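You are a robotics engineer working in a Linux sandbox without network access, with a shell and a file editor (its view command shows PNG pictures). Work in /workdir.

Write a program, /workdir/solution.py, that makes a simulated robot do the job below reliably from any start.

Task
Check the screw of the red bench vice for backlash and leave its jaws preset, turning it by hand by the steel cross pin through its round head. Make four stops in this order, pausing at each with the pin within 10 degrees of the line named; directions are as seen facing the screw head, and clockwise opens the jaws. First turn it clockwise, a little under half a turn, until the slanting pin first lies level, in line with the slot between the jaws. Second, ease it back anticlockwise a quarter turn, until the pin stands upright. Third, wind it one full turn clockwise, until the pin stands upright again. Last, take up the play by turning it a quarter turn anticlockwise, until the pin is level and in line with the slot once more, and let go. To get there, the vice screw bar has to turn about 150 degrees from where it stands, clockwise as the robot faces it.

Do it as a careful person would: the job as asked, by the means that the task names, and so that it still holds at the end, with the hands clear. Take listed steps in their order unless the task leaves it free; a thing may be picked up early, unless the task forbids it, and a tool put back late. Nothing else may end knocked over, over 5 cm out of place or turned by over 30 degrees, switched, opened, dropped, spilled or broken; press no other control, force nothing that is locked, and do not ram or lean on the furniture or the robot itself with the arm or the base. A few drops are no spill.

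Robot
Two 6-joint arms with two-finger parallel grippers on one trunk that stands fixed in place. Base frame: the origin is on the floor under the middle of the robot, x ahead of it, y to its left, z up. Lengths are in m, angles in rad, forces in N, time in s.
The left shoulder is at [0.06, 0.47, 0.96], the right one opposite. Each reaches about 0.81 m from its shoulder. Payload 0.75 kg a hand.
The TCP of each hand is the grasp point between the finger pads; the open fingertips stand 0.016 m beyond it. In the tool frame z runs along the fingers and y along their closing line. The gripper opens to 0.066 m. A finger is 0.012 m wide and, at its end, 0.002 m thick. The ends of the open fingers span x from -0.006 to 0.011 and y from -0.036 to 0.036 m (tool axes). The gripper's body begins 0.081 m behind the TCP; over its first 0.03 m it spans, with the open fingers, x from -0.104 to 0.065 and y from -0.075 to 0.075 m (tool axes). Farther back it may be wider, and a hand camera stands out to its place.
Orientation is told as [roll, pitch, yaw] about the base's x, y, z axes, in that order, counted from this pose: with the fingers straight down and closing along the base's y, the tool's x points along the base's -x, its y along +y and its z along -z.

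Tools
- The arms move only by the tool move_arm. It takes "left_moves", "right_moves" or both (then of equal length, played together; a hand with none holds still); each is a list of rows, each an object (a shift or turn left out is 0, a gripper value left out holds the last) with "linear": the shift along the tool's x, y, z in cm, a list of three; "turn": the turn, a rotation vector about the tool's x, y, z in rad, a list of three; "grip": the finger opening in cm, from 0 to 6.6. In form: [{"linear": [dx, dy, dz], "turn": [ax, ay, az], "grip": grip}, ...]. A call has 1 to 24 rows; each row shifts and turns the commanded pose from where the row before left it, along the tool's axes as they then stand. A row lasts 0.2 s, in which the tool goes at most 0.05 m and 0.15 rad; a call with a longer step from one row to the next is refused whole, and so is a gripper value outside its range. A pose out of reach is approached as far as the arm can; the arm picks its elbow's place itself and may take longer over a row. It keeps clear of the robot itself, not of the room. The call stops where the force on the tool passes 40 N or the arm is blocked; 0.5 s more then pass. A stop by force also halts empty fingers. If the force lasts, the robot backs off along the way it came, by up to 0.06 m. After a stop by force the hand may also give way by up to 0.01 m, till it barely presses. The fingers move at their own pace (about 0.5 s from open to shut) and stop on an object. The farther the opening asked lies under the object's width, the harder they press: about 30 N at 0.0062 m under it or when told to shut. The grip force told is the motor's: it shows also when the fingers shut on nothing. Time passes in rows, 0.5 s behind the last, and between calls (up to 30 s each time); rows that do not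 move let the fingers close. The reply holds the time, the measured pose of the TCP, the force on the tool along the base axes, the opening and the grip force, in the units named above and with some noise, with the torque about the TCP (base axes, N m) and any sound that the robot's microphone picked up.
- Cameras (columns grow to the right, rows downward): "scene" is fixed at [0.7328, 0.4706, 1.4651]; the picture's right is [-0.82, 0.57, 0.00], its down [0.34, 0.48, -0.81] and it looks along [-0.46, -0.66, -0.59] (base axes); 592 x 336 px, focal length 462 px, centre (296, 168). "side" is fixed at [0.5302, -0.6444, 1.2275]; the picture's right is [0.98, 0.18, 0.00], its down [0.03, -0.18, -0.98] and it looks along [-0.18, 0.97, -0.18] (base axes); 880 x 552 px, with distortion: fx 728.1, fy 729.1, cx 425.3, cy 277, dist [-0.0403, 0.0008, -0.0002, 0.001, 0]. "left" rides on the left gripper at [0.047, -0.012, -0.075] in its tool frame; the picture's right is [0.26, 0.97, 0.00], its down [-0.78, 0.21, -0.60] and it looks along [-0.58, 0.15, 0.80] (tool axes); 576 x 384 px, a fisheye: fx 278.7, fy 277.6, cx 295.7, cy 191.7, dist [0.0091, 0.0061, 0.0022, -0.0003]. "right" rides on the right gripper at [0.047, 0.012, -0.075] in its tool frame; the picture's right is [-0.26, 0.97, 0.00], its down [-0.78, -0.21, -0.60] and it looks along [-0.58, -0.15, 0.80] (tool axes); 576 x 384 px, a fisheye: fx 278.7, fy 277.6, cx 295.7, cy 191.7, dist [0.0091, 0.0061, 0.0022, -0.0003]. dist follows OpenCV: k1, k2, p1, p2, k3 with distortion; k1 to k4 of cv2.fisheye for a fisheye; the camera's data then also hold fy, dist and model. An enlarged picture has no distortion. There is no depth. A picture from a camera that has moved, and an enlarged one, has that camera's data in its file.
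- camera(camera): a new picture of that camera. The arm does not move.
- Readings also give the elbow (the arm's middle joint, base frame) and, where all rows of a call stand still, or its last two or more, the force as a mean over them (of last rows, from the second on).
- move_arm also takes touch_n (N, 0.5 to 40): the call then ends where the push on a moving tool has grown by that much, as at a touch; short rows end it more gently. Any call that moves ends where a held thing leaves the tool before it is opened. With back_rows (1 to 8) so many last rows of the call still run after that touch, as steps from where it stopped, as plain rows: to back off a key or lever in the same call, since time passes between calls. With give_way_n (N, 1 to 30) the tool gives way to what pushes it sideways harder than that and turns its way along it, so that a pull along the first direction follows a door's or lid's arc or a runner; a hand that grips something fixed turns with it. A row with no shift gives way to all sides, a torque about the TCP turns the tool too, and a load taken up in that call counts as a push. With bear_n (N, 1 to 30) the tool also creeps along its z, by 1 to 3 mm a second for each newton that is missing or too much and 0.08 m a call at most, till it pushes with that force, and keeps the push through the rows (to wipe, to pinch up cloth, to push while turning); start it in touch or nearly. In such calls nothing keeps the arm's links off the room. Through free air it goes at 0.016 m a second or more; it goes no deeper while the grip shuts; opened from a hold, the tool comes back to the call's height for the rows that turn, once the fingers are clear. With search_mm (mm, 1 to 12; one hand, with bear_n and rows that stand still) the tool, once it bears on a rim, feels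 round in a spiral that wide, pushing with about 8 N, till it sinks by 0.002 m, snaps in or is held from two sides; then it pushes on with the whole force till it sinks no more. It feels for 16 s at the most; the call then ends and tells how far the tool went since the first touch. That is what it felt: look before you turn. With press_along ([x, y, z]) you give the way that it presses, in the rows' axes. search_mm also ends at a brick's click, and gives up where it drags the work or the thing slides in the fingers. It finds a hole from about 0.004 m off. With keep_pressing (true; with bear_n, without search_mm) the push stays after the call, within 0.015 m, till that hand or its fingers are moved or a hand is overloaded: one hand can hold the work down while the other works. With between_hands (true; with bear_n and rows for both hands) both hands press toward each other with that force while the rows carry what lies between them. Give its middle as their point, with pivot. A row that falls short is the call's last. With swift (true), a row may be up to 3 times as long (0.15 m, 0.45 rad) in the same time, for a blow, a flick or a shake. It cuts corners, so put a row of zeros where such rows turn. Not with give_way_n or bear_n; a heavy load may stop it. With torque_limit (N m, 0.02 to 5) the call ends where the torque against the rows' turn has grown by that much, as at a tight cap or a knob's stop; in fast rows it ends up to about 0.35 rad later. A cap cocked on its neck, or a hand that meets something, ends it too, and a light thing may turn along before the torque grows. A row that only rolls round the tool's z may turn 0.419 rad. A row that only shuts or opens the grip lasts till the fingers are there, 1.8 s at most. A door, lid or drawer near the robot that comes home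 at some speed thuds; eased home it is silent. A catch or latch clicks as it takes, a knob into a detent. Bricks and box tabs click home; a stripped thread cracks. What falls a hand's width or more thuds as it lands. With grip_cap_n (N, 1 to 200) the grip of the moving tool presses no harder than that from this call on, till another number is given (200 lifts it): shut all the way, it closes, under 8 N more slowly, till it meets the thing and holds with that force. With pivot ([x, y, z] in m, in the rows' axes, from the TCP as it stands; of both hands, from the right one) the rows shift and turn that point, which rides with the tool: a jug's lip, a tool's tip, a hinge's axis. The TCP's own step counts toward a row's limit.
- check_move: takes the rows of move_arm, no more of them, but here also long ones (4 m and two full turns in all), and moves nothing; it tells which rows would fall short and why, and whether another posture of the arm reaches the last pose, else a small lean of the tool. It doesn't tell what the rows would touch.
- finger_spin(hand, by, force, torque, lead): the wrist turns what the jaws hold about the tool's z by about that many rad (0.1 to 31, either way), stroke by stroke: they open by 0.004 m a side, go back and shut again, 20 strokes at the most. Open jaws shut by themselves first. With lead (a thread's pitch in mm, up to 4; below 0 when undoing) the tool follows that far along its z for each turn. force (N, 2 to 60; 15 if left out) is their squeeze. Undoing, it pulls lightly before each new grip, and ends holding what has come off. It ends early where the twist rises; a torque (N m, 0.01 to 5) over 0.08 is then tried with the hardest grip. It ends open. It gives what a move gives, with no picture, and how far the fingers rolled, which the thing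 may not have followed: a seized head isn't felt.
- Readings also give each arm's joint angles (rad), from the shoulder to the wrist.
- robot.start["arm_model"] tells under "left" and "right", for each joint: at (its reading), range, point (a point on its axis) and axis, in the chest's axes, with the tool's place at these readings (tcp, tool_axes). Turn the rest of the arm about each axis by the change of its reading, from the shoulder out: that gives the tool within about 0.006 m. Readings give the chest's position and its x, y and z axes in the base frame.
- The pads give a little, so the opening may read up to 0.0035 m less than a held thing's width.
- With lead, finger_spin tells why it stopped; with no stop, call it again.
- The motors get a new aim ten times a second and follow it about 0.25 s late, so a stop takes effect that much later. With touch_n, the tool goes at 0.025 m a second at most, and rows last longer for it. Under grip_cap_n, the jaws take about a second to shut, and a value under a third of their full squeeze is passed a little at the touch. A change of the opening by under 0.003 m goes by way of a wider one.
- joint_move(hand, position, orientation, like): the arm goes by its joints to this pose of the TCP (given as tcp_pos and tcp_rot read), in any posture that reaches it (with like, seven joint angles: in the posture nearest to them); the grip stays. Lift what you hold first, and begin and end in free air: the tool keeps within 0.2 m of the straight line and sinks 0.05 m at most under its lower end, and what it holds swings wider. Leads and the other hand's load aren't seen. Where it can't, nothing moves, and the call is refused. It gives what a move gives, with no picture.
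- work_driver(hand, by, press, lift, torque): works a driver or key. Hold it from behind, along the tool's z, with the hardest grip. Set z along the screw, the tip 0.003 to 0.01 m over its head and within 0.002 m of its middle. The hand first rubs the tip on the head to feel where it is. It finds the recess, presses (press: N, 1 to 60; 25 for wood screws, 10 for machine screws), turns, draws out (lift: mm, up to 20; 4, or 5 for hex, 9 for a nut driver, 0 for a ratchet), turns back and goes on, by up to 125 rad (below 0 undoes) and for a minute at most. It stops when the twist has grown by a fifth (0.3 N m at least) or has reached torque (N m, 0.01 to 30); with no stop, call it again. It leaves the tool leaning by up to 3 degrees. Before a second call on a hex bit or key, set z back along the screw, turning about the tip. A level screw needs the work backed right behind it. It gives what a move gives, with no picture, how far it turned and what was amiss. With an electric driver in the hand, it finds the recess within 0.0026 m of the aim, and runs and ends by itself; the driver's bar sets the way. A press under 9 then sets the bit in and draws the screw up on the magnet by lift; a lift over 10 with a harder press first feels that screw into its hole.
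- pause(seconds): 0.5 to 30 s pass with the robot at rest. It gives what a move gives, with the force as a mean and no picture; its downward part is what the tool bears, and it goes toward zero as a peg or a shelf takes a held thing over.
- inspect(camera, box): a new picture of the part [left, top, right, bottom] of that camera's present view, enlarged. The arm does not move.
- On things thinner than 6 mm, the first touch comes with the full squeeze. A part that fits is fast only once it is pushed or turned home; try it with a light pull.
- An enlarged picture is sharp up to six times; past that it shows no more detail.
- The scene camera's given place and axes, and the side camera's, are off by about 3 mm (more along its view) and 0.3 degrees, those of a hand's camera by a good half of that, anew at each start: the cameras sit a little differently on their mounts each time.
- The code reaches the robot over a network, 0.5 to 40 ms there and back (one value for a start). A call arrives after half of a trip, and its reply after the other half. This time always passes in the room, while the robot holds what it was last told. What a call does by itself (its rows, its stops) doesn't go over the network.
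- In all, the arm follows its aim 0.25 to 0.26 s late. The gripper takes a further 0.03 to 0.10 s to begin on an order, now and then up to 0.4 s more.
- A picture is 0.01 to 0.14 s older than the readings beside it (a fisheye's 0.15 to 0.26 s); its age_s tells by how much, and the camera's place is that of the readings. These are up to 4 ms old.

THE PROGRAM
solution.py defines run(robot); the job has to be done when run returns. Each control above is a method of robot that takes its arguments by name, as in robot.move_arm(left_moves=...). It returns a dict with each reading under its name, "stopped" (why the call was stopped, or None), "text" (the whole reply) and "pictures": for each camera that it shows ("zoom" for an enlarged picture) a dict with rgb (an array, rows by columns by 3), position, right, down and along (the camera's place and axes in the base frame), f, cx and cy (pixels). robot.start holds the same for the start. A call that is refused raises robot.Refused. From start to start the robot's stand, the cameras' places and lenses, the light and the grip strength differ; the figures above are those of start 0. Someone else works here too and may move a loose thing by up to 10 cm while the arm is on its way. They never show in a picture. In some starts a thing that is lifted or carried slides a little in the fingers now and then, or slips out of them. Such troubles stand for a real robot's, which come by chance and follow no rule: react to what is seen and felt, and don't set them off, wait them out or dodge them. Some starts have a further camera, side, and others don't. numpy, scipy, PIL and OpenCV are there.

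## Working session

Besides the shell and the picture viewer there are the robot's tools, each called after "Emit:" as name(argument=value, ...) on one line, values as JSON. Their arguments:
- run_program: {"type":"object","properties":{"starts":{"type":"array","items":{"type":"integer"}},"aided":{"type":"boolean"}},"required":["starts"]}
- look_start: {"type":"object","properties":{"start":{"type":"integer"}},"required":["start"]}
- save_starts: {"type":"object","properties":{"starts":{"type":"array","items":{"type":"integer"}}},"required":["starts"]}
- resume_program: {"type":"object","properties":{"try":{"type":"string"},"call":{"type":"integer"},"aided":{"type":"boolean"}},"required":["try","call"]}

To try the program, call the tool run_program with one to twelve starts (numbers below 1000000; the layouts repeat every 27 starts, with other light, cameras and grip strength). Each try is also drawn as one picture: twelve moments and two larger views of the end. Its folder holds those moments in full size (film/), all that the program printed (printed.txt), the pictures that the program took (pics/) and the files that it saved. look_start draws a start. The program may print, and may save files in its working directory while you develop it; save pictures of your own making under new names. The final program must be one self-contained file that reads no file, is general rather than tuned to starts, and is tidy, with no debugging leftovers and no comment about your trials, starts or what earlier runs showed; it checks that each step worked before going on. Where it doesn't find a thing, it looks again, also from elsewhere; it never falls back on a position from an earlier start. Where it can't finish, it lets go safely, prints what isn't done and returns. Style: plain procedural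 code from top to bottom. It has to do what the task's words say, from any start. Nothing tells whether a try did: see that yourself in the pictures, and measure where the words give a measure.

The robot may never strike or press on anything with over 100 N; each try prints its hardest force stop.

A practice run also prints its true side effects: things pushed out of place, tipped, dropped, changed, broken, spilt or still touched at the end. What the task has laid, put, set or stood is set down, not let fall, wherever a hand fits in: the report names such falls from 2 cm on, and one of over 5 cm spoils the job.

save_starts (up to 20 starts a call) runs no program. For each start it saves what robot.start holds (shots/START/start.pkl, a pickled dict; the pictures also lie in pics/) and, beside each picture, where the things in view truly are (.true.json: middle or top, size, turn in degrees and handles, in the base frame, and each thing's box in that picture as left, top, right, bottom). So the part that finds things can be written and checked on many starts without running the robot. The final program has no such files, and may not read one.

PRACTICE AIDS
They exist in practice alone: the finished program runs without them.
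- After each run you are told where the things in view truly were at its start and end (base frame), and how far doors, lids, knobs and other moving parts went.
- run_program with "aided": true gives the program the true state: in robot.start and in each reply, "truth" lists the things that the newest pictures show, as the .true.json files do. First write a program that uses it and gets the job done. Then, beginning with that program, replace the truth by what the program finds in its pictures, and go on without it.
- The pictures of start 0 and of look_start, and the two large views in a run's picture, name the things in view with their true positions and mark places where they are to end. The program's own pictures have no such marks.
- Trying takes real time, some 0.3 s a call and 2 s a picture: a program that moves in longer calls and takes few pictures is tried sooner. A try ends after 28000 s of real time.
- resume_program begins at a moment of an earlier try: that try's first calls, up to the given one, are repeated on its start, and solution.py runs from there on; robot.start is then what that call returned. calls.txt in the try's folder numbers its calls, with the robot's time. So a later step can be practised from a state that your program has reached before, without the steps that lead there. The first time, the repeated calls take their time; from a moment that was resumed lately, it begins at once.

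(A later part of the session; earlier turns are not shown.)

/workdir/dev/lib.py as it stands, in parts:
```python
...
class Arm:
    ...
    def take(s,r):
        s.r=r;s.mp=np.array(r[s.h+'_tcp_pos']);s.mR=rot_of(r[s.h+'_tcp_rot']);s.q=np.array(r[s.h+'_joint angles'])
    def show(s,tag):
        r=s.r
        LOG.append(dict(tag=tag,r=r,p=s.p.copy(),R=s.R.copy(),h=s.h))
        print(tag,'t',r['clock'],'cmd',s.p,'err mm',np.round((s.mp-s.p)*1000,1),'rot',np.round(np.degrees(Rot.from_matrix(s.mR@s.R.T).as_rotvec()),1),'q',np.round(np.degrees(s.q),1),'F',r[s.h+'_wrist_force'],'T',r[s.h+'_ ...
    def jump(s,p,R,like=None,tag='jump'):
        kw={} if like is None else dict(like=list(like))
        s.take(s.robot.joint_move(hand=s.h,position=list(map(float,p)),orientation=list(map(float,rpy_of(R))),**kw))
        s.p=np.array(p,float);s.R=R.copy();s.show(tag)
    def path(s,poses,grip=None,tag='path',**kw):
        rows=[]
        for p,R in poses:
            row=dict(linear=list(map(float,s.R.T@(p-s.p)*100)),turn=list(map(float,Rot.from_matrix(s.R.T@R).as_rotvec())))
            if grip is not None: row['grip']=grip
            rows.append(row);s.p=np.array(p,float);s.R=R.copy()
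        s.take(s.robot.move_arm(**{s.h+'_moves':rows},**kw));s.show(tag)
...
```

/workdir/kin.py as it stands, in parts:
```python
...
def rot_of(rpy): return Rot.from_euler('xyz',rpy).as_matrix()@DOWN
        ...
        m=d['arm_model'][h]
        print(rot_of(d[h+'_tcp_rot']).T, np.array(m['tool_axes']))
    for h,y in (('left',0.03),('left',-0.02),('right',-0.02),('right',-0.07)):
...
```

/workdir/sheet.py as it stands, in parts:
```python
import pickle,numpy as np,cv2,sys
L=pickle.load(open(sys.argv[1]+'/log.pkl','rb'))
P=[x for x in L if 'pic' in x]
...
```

View /workdir/my/m.png

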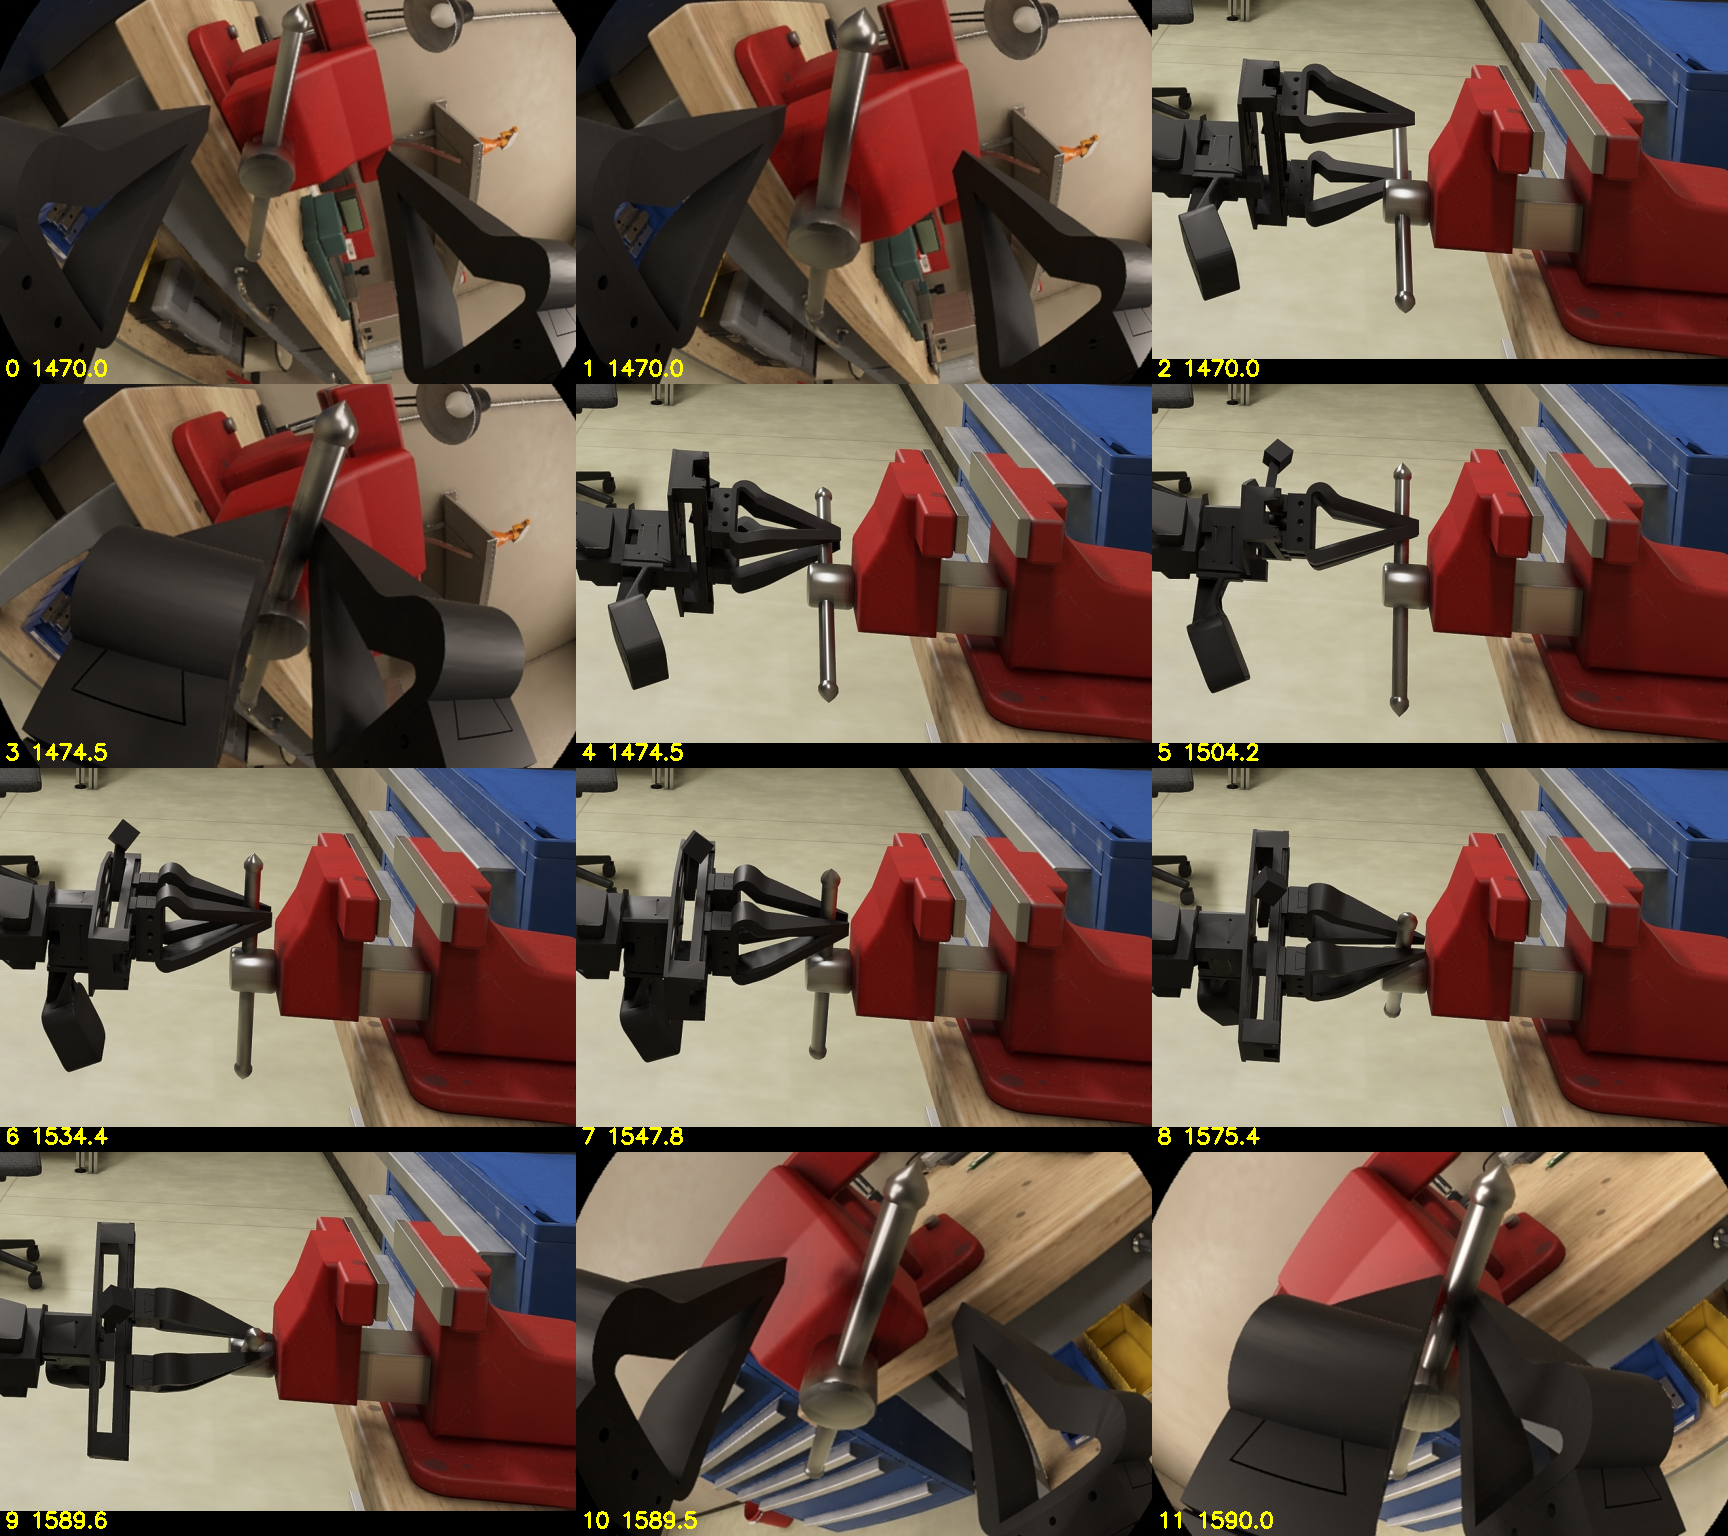

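```bash
cd /workdir; cat > dev/vis.py <<'E'
import cv2
import numpy as np
from scipy.spatial.transform import Rotation

PIN_RADIUS = 0.005
BALL_RADIUS = 0.0066
BALL_AT = 0.076
TIP_AT = 0.085
HEAD_RADIUS = 0.016
HEAD_FRONT = 0.012
HEAD_BACK = 0.018


def unit(v):
    return v / (np.linalg.norm(v, axis=-1, keepdims=True) + 1e-12)


def camera_axes(pic):
    return np.array([pic["right"], pic["down"], pic["along"]], float)


def fisheye_stretch(pic, angle):
    return 1 + sum(k * angle ** (2 * i + 2) for i, k in enumerate(pic["dist"]))


def project(pic, points):
    local = (points - pic["position"]) @ camera_axes(pic).T
    side = np.hypot(local[..., 0], local[..., 1]) + 1e-12
    if pic.get("model") == "fisheye":
        angle = np.arctan2(side, local[..., 2])
        scale = angle * fisheye_stretch(pic, angle) / side
    else:
        scale = 1 / np.maximum(local[..., 2], 1e-6)
    focal = np.array([pic["f"], pic.get("fy", pic["f"])])
    return local[..., :2] * scale[..., None] * focal + [pic["cx"], pic["cy"]]


def fisheye_rays(pic, pixels):
    flat = (pixels - [pic["cx"], pic["cy"]]) / [pic["f"], pic["fy"]]
    bent = np.linalg.norm(flat, axis=-1, keepdims=True) + 1e-12
    angle = bent
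    for _ in range(6):
        angle = bent / fisheye_stretch(pic, angle)
    return np.concatenate([flat / bent * np.sin(angle), np.cos(angle)], -1) @ camera_axes(pic)


def sample(image, pixels):
    grid = pixels.reshape(-1, pixels.shape[-2], 2).astype(np.float32)
    parts = [cv2.remap(image, grid[i:i + 30000], None, cv2.INTER_LINEAR) for i in range(0, len(grid), 30000)]
    return np.concatenate(parts).reshape(pixels.shape[:-1] + image.shape[2:])


def red_mask(pic):
    r, g, b = np.moveaxis(cv2.GaussianBlur(pic["rgb"], (0, 0), 1).astype(float), -1, 0)
    return (r > 1.9 * g) & (r > 1.7 * b) & (r > 45)


def edge_tensor(pic, blur=0.9):
    lab = cv2.cvtColor(pic["rgb"].astype(np.float32) / 255, cv2.COLOR_RGB2Lab)
    lab = cv2.GaussianBlur(lab, (0, 0), blur)
    gx = cv2.Scharr(lab, -1, 1, 0) / 32
    gy = cv2.Scharr(lab, -1, 0, 1) / 32
    return np.dstack([(gx * gx - gy * gy).sum(2), 2 * (gx * gy).sum(2), (gx * gx + gy * gy).sum(2)])


def finger_mask(pic, tcp, tool, gap):
    mask = np.zeros(pic["rgb"].shape[:2], np.uint8)
    for side in (-1, 1):
        corners = [(x, side * (gap / 2 + y), 0.018) for x in (-0.008, 0.010) for y in (-0.002, 0.005)]
        corners += [(x, side * (gap / 2 + y), -0.035) for x in (-0.026, 0.026) for y in (-0.002, 0.03)]
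        corners += [(x, side * (gap / 2 + y), -0.075) for x in (-0.03, 0.026) for y in (-0.002, 0.04)]
        corners = np.array(corners)
        mix = np.linspace(0, 1, 5)[:, None, None, None]
        points = (mix * corners[:, None] + (1 - mix) * corners).reshape(-1, 3)
        cv2.fillConvexPoly(mask, cv2.convexHull(project(pic, tcp + points @ tool.T).astype(np.int32)), 1)
    return mask


def pin_direction(axes, angle):
    return np.cos(angle)[..., None] * axes[:, 1] + np.sin(angle)[..., None] * axes[:, 2]


def pin_outline(eye, axes, centre, angle):
    axis = axes[:, 0]
    centre = centre[:, None]
    along = pin_direction(axes, angle)[:, None]
    across = unit(np.cross(along, centre - eye))
    points, tangents = [], []
    steps = np.linspace(0.022, 0.066, 7)[:, None]
    arc = np.radians([-125, -95, -65, -35, 35, 65, 95, 125])[:, None]
    for end in (-1, 1):
        for side in (-1, 1):
            points.append(centre + end * steps * along + side * PIN_RADIUS * across)
            tangents.append(along + 0 * steps)
        ball = centre + end * BALL_AT * along
        outward = unit(np.cross(ball - eye, across))
        outward *= np.sign((outward * along).sum(-1, keepdims=True)) * end
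        points.append(ball + BALL_RADIUS * (np.cos(arc) * outward + np.sin(arc) * across))
        tangents.append(np.cos(arc) * across - np.sin(arc) * outward)
    ring = np.radians(np.arange(0, 360, 18))
    spoke = pin_direction(axes, ring)
    facing = (unit(eye - centre) * spoke).sum(-1, keepdims=True) > 0.15
    points.append(centre + HEAD_RADIUS * spoke + np.where(facing, HEAD_BACK - 0.003, 0.003 - HEAD_FRONT) * axis)
    tangents.append(np.cross(axis, spoke) + 0 * centre)
    return np.concatenate(points, 1), np.concatenate(tangents, 1)


def outline_score(pic, field, axes, centre, angle):
    points, tangents = pin_outline(pic["position"], axes, centre, angle)
    pixels = project(pic, points)
    tx, ty = np.moveaxis(unit(project(pic, points + 0.0005 * tangents) - pixels), -1, 0)
    found = sample(field, pixels)
    return (found[..., 0] * (ty * ty - tx * tx) - found[..., 1] * 2 * tx * ty).mean(-1)


def edge_field(tensor, hidden, blur, soft):
    strength = np.sqrt(tensor[..., 2:])
    field = tensor[..., :2] / (strength * (strength + soft) + 1e-9) * (hidden == 0)[..., None]
    return cv2.GaussianBlur(field, (0, 0), blur) if blur else field


def grid(*spans):
    return np.stack(np.meshgrid(*spans, indexing="ij"), -1).reshape(-1, len(spans))


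def refine_pin(pic, field, axes, centre, angle, step, rounds):
    sight = unit(centre - pic["position"])
    first = unit(np.cross(sight, pin_direction(axes, np.array(angle))))
    basis = np.array([first, np.cross(sight, first), 2.5 * sight])
    offsets = grid(*[[0, -1, 1]] * 4)
    for _ in range(rounds):
        centres = centre + step * offsets[:, :3] @ basis
        angles = angle + step * offsets[:, 3] / 0.05
        scores = outline_score(pic, field, axes, centres, angles)
        best = scores.argmax()
        centre, angle = centres[best], angles[best]
        if best == 0:
            step /= 2
            if step < 0.0001:
                break
    return scores[best], centre, angle


def room_axes(pic, tensor, hidden, axes):
    tensor = cv2.GaussianBlur(tensor, (0, 0), 1.5)
    straight = np.hypot(tensor[..., 0], tensor[..., 1])
    usable = (straight > 0.93 * tensor[..., 2]) & (straight > 1.0) & (hidden == 0)
    rows, cols = np.nonzero(usable)
    pixels = np.column_stack([cols, rows]).astype(float)
    normal = np.arctan2(tensor[rows, cols, 1], tensor[rows, cols, 0]) / 2
    rays = fisheye_rays(pic, pixels)
    planes = unit(np.cross(rays, fisheye_rays(pic, pixels + np.column_stack([-np.sin(normal), np.cos(normal)]))))
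    strength = straight[rows, cols] / (straight[rows, cols] + 6)
    for width in np.repeat(np.radians([6, 4, 2.5, 1.5]), 5):
        lever = np.sqrt(np.maximum(1 - (rays @ axes) ** 2, 0.05))
        misses = planes @ axes / lever
        nearest = np.abs(misses).argmin(1)
        pick = np.arange(len(rays)), nearest
        slope = np.cross(axes.T[nearest], planes) / lever[pick][:, None]
        weight = strength * np.exp(-0.5 * (misses[pick] / width) ** 2)
        info = slope.T @ (weight[:, None] * slope)
        turn = np.linalg.solve(info + 5 * np.eye(3), -slope.T @ (weight * misses[pick]))
        axes = Rotation.from_rotvec(1.3*turn).as_matrix() @ axes
    return axes, 1/np.diag(np.linalg.inv(info+1e-6*np.eye(3))), (pixels, weight, nearest)
E
cat > t1.py <<'E'
import sys,pickle,numpy as np,cv2,time
sys.path.insert(0,'dev')
from vis import *
from kin import rot_of
np.set_printoptions(precision=1,suppress=True,linewidth=200)
ims=[]
for run in sys.argv[1:]:
  L=pickle.load(open(run+'/log.pkl','rb'))
  for x in L:
    if 'pic' not in x or x['cam'] not in('left','right'): continue
    pic=x['pic'];r=x['r'];h=x['h'];T=x['truth']
    tcp=np.array(r[h+'_tcp_pos']);tool=rot_of(r[h+'_tcp_rot'])
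    t0=time.time()
    hid=finger_mask(pic,tcp,tool,r[h+'_finger_gap'])
    rr=np.hypot(*(np.mgrid[:384,:576]-np.array([pic['cy'],pic['cx']])[:,None,None]))
    hid[rr>285]=1; hid[:3]=1;hid[-3:]=1;hid[:,:3]=1;hid[:,-3:]=1
    ten=edge_tensor(pic)
    axes,info,(px,w,nr)=room_axes(pic,ten,hid,np.eye(3))
    c0=np.array(T['handles'][0]);a0=np.radians(T['now'])
    f=edge_field(ten,hid,2.5,2.0)
    G=grid(np.arange(-.012,.0121,.006),np.arange(-.021,.0211,.003),np.arange(-.021,.0211,.003),np.radians([-8,-4,0,4,8]))
    s=outline_score(pic,f,axes,c0+G[:,:3],a0+G[:,3]);b=s.argmax()
    sc,c,a=refine_pin(pic,f,axes,c0+G[b,:3],a0+G[b,3],0.002,30)
    sc2,c,a=refine_pin(pic,edge_field(ten,hid,0,4.0),axes,c,a,0.001,40)
    print(len(ims),'axes',np.degrees(Rotation.from_matrix(axes).as_rotvec()),'info',info,'dc',(c-c0)*1000,'da %.1f'%np.degrees(a-a0),'sc %.2f %.2f'%(sc,sc2),'t %.1f'%(time.time()-t0))
    im=pic['rgb'].copy()
    im[cv2.morphologyEx(hid,cv2.MORPH_GRADIENT,np.ones((2,2)))>0]=(255,0,255)
    for p,ww,n in zip(px.astype(int),w,nr):
        if ww>0.3: im[p[1],p[0]]=[(255,128,0),(0,255,0),(0,200,255)][n]
    for p in project(pic,pin_outline(pic['position'],axes,c[None],np.array([a]))[0][0]): cv2.circle(im,tuple(np.round(p).astype(int)),1,(255,255,0),-1)
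    cv2.putText(im,str(len(ims)),(5,375),0,0.7,(255,255,0),2)
    ims.append(im)
ims=ims[:9]+ims[13:19]
while len(ims)%3: ims.append(np.zeros_like(ims[0]))
cv2.imwrite('my/m.png',np.vstack([np.hstack(ims[i:i+3]) for i in range(0,len(ims),3)])[:,:,::-1])
E
python3 t1.py runs/004_start0 runs/005_start0
```

```text
0 axes [-3.2  1.7  1.6] info [9769.9 7197.9 4170.2] dc [ 7.6 12.6 -5.5] da -0.3 sc 0.35 0.38 t 0.6
1 axes [-0.1  1.7  1.4] info [5362.4 3015.7 3644.4] dc [11.5 10.3 -8.7] da -0.4 sc 0.27 0.29 t 0.3
2 axes [-0.6  1.4  1.4] info [11194.6  3026.5  3684.9] dc [ 8.1 11.3 -7.7] da 0.1 sc 0.38 0.41 t 0.3
3 axes [-5.7  1.4  1.8] info [5578.2 3027.  4311. ] dc [15.6 13.9 -7.3] da -0.3 sc 0.28 0.33 t 0.3
4 axes [-4.   2.   1.7] info [8751.4 4912.9 3452.2] dc [12.2 11.  -9. ] da -0.1 sc 0.34 0.40 t 0.3
5 axes [-3.7  1.4  1.7] info [6100.  2329.6 5028.9] dc [ 31.    3.4 -15.9] da -0.3 sc 0.34 0.38 t 0.3
6 axes [-5.9 -1.2  1. ] info [9081.2 6347.9 4067.2] dc [ 34.9   0.6 -12. ] da -0.1 sc 0.30 0.34 t 0.3
7 axes [-5.3  0.2  1.1] info [3529.8  601.7 1541.9] dc [ 8.1  8.6 -8.4] da -0.6 sc 0.41 0.47 t 0.2
8 axes [-6.1  1.6  1.3] info [8427.  8867.2 1461.5] dc [30.9 16.8 -2.7] da 0.3 sc 0.36 0.42 t 0.3
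9 axes [-5.3  3.3  2.2] info [6949.3 6992.3 5705.7] dc [48.2 28.  -5. ] da 0.7 sc 0.41 0.45 t 0.3
10 axes [-1.   1.8  1.3] info [9155.6 9220.2 1310.9] dc [30.7 17.5 -1.8] da 0.1 sc 0.34 0.39 t 0.2
11 axes [-0.8 -2.4  1. ] info [9316.8 5812.1 3794.8] dc [ 33.5   3.5 -10.9] da -0.3 sc 0.30 0.34 t 0.2
12 axes [-0.6  1.8  1.6] info [7922.1 5005.2 3860.6] dc [11.1 12.6 -8.4] da -0.1 sc 0.34 0.39 t 0.2
13 axes [-3.6 -0.7  0.6] info [6931.9 4592.9 3237.4] dc [ 8.5  9.8 -2.6] da 0.3 sc 0.34 0.42 t 0.2
14 axes [-3.   0.1  0.8] info [6174.9 5134.7 4213.9] dc [ 5.9  7.6 -6.4] da -0.0 sc 0.31 0.37 t 0.2
15 axes [-3.3  0.8  1.1] info [4070.9  464.5 2403.1] dc [20.3 10.3 -1.7] da 1.6 sc 0.12 0.14 t 0.2
16 axes [-3.8  6.4  0.4] info [4782.1 5617.9 6498.4] dc [ 13.8  21.8 -17.2] da 1.0 sc 0.28 0.35 t 0.2
17 axes [-3.5  8.4 -0.3] info [3305.8 4078.2 3939.1] dc [21.2  6.  -8.7] da 0.6 sc 0.14 0.17 t 0.2
18 axes [-3.3  1.3  1.5] info [5641.7 4410.9 4505.9] dc [ 2.4  8.3 -3. ] da -0.1 sc 0.37 0.42 t 0.2
19 axes [-3.1  1.7  1.8] info [5485.8 3222.6 5129.3] dc [ 4.8  9.3 -5.7] da -0.1 sc 0.30 0.37 t 0.2
```

View /workdir/my/m.png

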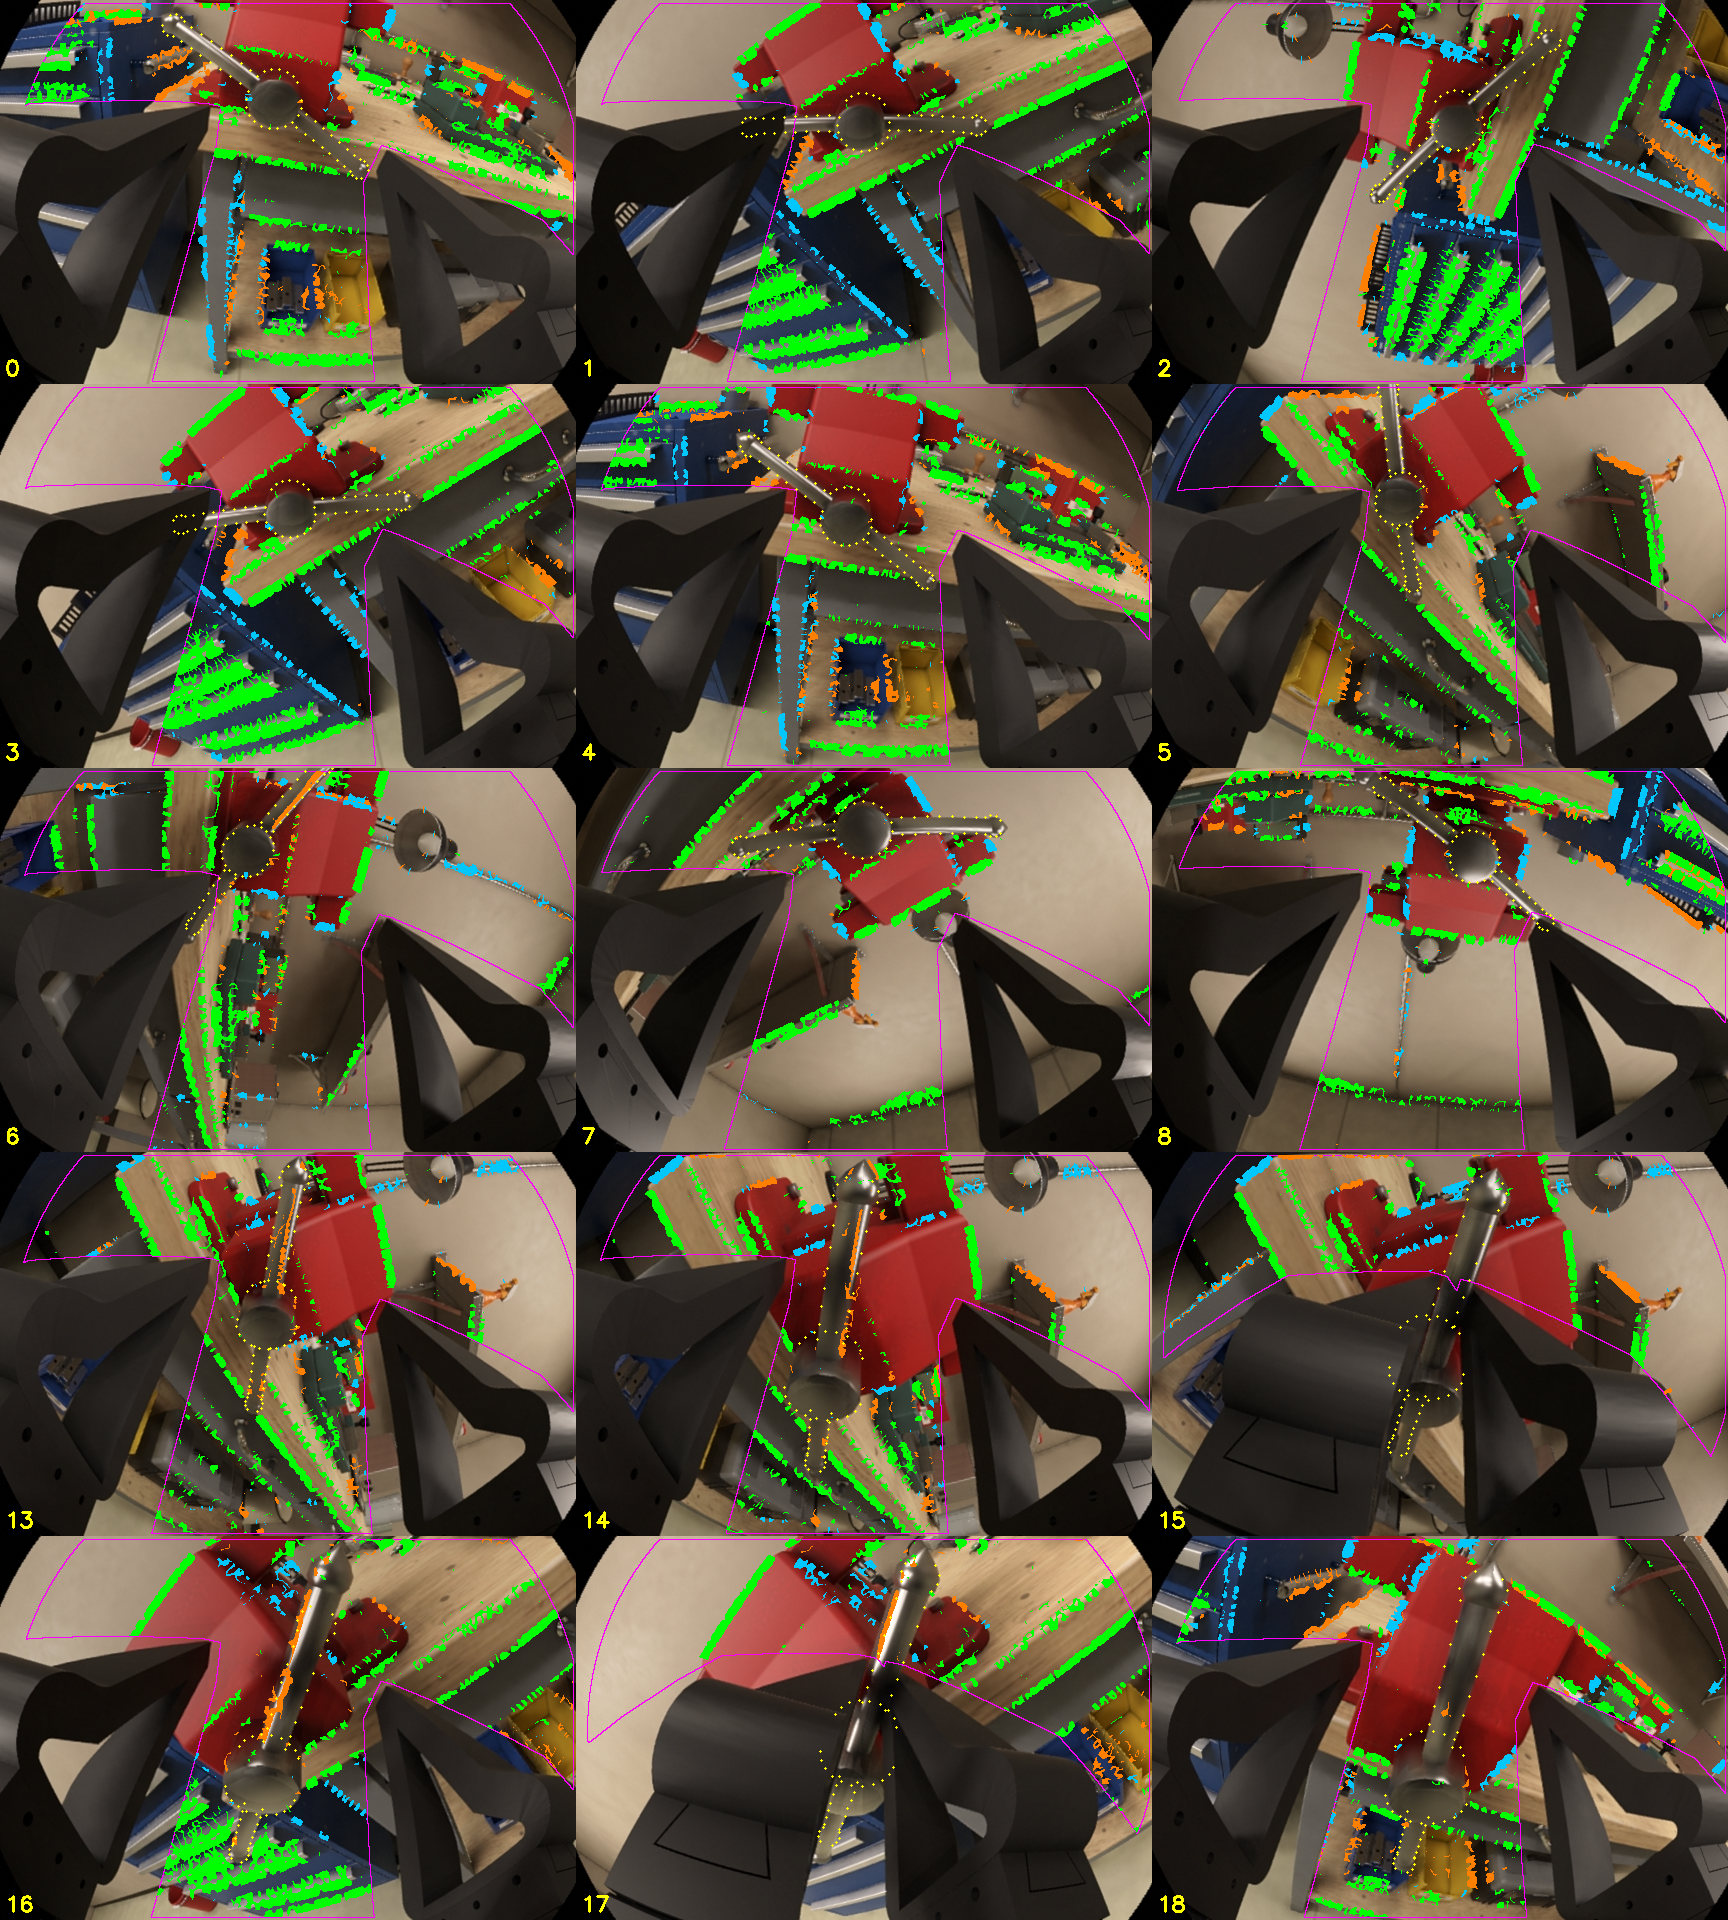

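```bash
cd /workdir; cat > t2.py <<'E'
import sys,pickle,numpy as np,cv2
from geo import *
L=pickle.load(open('runs/005_start0/log.pkl','rb'))
P=[x for x in L if 'pic' in x]
outs=[]
for i in (5,6):
    x=P[i];pic=x['pic'];T=x['truth'];a=np.radians(T['now'])
    c=np.array([0.576-(T['now']-1470)/360*0.006,0.03,0.946]);u=np.array([0,np.cos(a),np.sin(a)])
    s=np.arange(-0.095,0.095,0.0001);t=np.arange(-0.03,0.03,0.0001)
    G=c+s[None,:,None]*u+t[:,None,None]*np.array([1.,0,0])
    uv=project(pic,G).astype(np.float32)
    im=cv2.remap(pic['rgb'],uv,None,cv2.INTER_CUBIC)
    for k in range(-90,91,10):
        cv2.line(im,(950+k*10,0),(950+k*10,600),(0,0,255),1);cv2.putText(im,str(k),(952+k*10,15),0,0.5,(0,0,0),1)
    for k in range(-20,21,10): cv2.line(im,(0,300+k*10),(1900,300+k*10),(0,0,255),1)
    outs.append(im)
cv2.imwrite('my/m.png',np.vstack(outs)[:,:,::-1])
E
python3 t2.py
```

```text
(no output)
```

View /workdir/my/m.png

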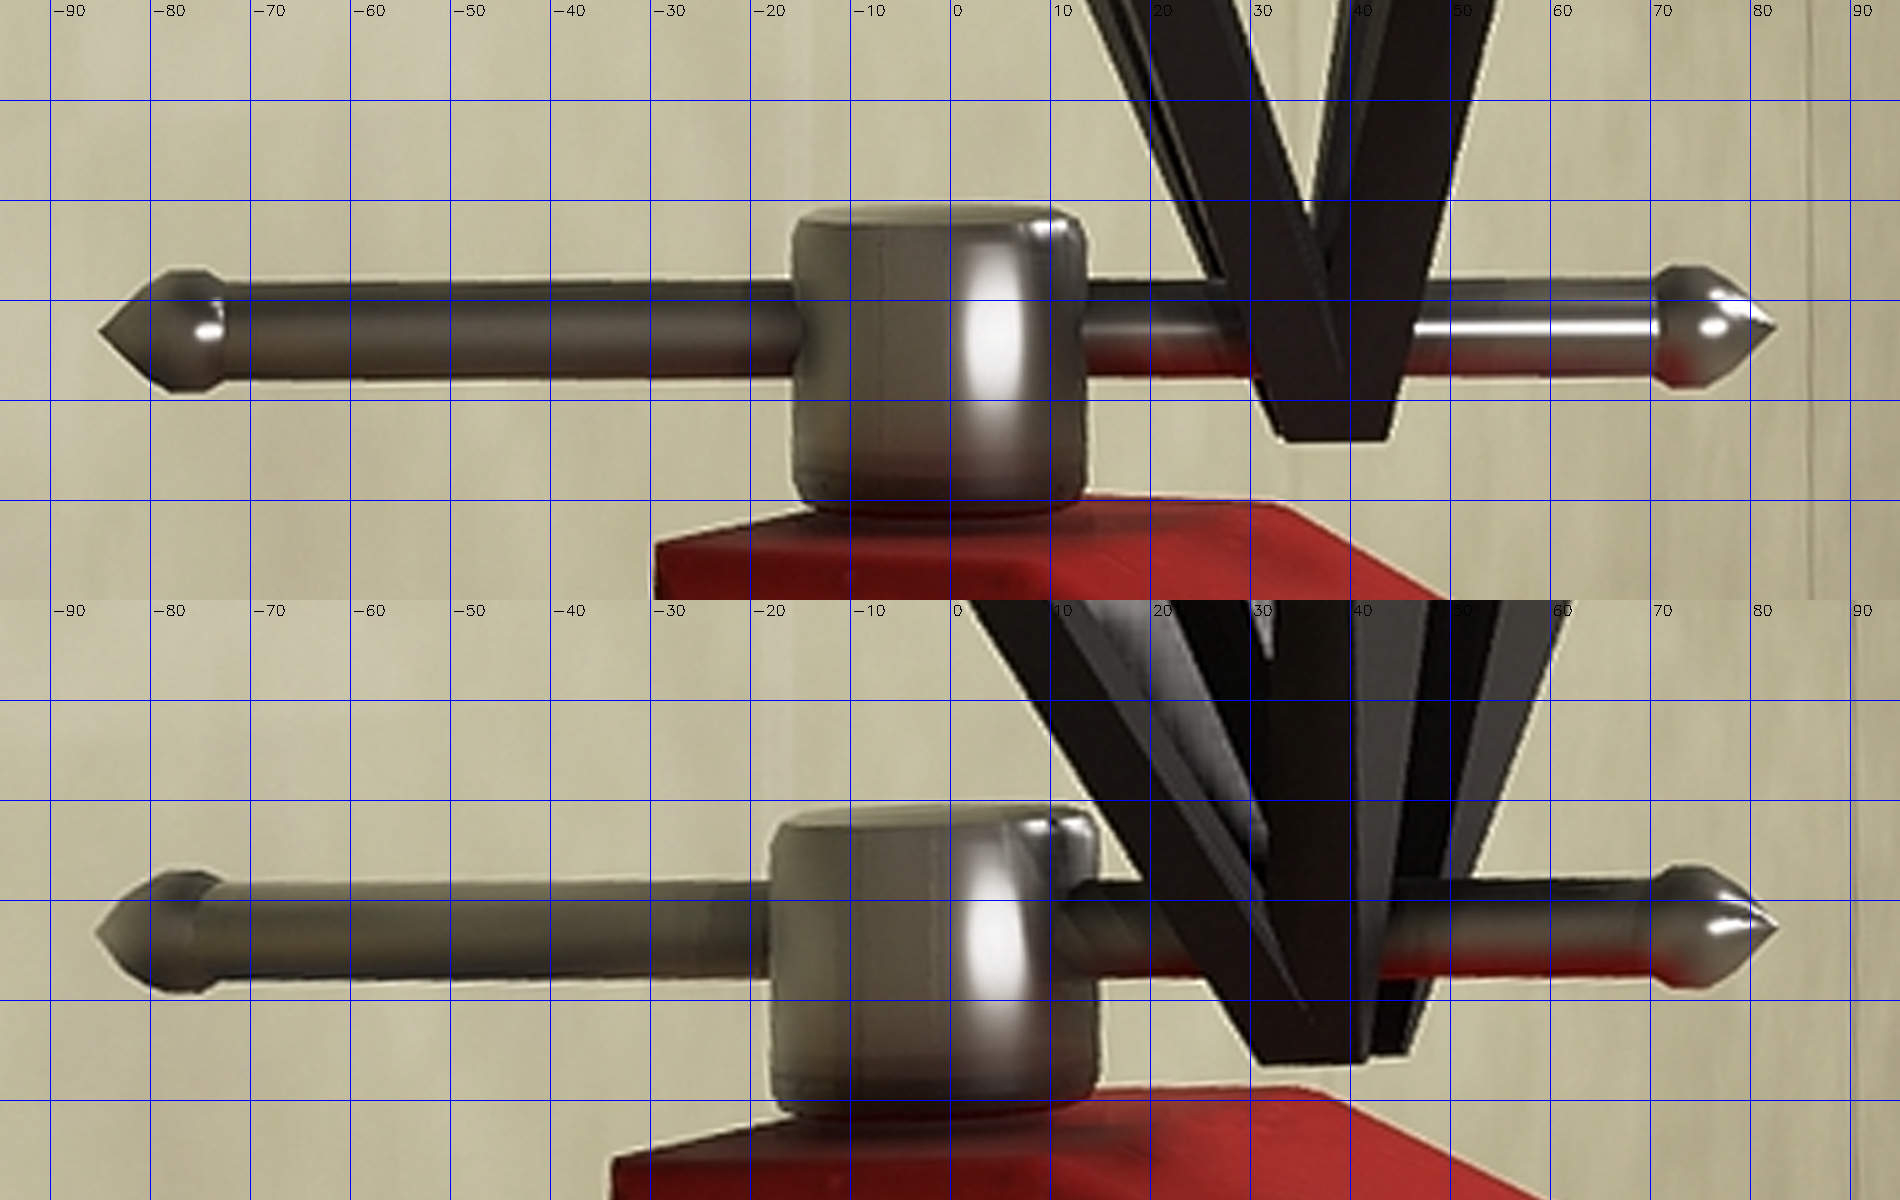

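```bash
cd /workdir; cat > dev/e3.py <<'E'
import pickle
from scipy.spatial.transform import Rotation as Rot
np.set_printoptions(precision=4,suppress=True,linewidth=200)
DOWN=np.diag([-1.,1.,-1.])
LOG=[]
S={}
def pose(h):
    r=S['r']; return np.array(r[h+'_tcp_pos']),Rot.from_euler('xyz',r[h+'_tcp_rot']).as_matrix()@DOWN
def show(h,tag,goal=None):
    r=S['r'];p,R=pose(h)
    e='' if goal is None else 'err %s %s'%(np.round((p-goal[0])*1000,1),np.round(np.degrees(Rot.from_matrix(R@goal[1].T).as_rotvec()),1))
    print(tag,'t',r['clock'],e,'q',np.round(np.degrees(r[h+'_joint angles']),0),'F',r[h+'_wrist_force'],'T',r[h+'_torque'],'gap',r[h+'_finger_gap'],r[h+'_finger_force'],r['stopped'] or '')
def play(robot,h,poses,tag='play',start=None,**kw):
    p,R=start or pose(h);rows=[]
    for p1,R1 in poses:
        d=p1-p;v=Rot.from_matrix(R.T@R1).as_rotvec()
        n=int(max(1,np.ceil(np.linalg.norm(d)/0.02),np.ceil(np.linalg.norm(v)/0.145)))
        for k in range(n):
            rows.append(dict(linear=(R.T@d/n*100).tolist(),turn=(v/n).tolist(),**kw));R=R@Rot.from_rotvec(v/n).as_matrix()
        p=p1
    for i in range(0,len(rows),24):
        S['r']=robot.move_arm(**{h+'_moves':rows[i:i+24]})
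        if S['r']['stopped']:break
    show(h,tag,poses[-1])
def reach(robot,h,goal,tol=0.002,n=4,tag='reach'):
    for i in range(n):
        play(robot,h,[goal],tag)
        p,R=pose(h)
        if np.linalg.norm(p-goal[0])<tol and Rot.from_matrix(R@goal[1].T).magnitude()<0.02:break
def pic(robot,h,tag,cam=None,box=None):
    if cam is None: S['r']=robot.pause(seconds=0.5)
    cam=cam or h
    r=robot.camera(camera=cam) if box is None else robot.inspect(camera=cam,box=box)
    t=[x for x in r.get('truth',[]) if x['name']=='vice screw bar']
    LOG.append(dict(tag=tag,pic=list(r['pictures'].values())[0],cam=cam,truth=t[0] if t else None,r=S['r'],h=h))
    if t: print('   truth',t[0]['now'],t[0]['handles'])
    return LOG[-1]['pic'],(t[0] if t else None)
def cone(c,axes,a,back,r=0.045,wr=0.204):
    u=pin_direction(axes,np.array(a));x=axes[:,0];lean=np.arcsin(r/wr)
    z=np.cos(lean)*x+np.sin(lean)*u; tx=np.cos(lean)*u-np.sin(lean)*x
    return c+r*u-back*x-0.005*z,np.column_stack([tx,np.cross(z,tx),z])
def seen(robot,h,tag,c,axes,a):
    P,T=pic(robot,h,tag);tcp,tool=pose(h)
    hid=finger_mask(P,tcp,tool,S['r'][h+'_finger_gap'])
    rr=np.hypot(*(np.mgrid[:384,:576]-np.array([P['cy'],P['cx']])[:,None,None]))
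    hid[rr>285]=1; hid[:3]=1;hid[-3:]=1;hid[:,:3]=1;hid[:,-3:]=1
    ten=edge_tensor(P)
    axes,info,_=room_axes(P,ten,hid,axes)
    G=grid([0],np.arange(-.021,.0211,.002),np.arange(-.021,.0211,.002),np.radians([-8,-4,0,4,8]))
    s=outline_score(P,edge_field(ten,hid,1.5,2.0),axes,c+G[:,:3],a+G[:,3]);b=s.argmax()
    print('   seen',np.round(np.degrees(Rot.from_matrix(axes).as_rotvec()),1),np.round(G[b,:3]*1000),round(s[b],2))
    return c+G[b,:3],axes
def run(robot):
    S['r']=robot.start
    T=[x for x in robot.start['truth'] if x['name']=='vice screw bar'][0]; c=np.array(T['handles'][0]); h='left' if c[1]>0 else 'right'
    rng=np.random.default_rng(int(abs(robot.start['pictures']['scene']['position'][1])*1e4))
    I=np.eye(3)
    face=lambda a: cone(c,I,np.radians(a),0,r=0)[1]
    p0=c+[-0.14,0,0]+rng.uniform(-.025,.025,3)
    play(robot,h,[(p0+[-0.02,0,0.03],face(-90 if h=='left' else 270))]+[(p0,face(a)) for a in ((0,90) if h=='left' else (180,90))])
    reach(robot,h,(p0,face(90)),0.005)
    pic(robot,h,'first')
    a=np.radians(30);axes=I
    reach(robot,h,cone(c,axes,a,0.05))
    c,axes=seen(robot,h,'off',c,axes,a)
    def grip():
        reach(robot,h,cone(c,axes,a,0.025),n=2)
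        reach(robot,h,cone(c,axes,a,0.0))
        pic(robot,h,'near')
        play(robot,h,[pose(h)],'close',grip=0)
        pic(robot,h,'held')
    def crank(d):
        nonlocal a,c
        n=int(np.ceil(abs(d)/8));d=np.radians(d)
        play(robot,h,[cone(c-axes[:,0]*0.006*d*k/n/2/np.pi,axes,a+d*k/n,0) for k in range(1,n+1)],'crank',start=cone(c,axes,a,0))
        a+=d;c=c-axes[:,0]*0.006*d/2/np.pi
        pic(robot,h,'held')
    def release():
        play(robot,h,[pose(h)],'open',grip=6.6)
        pic(robot,h,'near')
        reach(robot,h,cone(c,axes,a,0.015),n=1)
        reach(robot,h,cone(c,axes,a,0.05),0.004)
        pic(robot,h,'off')
    def swing(d):
        nonlocal a
        n=int(np.ceil(abs(d)/8));d=np.radians(d)
        play(robot,h,[cone(c,axes,a+d*k/n,0.05) for k in range(1,n+1)],'swing');a+=d
        reach(robot,h,cone(c,axes,a,0.05),0.004)
    grip();crank(150);crank(-90)
    if h=='left':
        release();swing(-180);c,axes=seen(robot,h,'off',c,axes,a);grip();crank(200);release();swing(-180);c,axes=seen(robot,h,'off',c,axes,a);grip();crank(160)
    else:
        crank(160);release();swing(-180);c,axes=seen(robot,h,'off',c,axes,a);grip();crank(200)
    crank(-90);release()
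    pickle.dump(LOG,open('log.pkl','wb'))
E
sed -i 's/^BALL_RADIUS = .*/BALL_RADIUS = 0.0062/; s/^BALL_AT = .*/BALL_AT = 0.0755/; s/^HEAD_RADIUS = .*/HEAD_RADIUS = 0.015/' dev/vis.py
cat dev/vis.py dev/e3.py > solution.py
```

```text
(no output)
```

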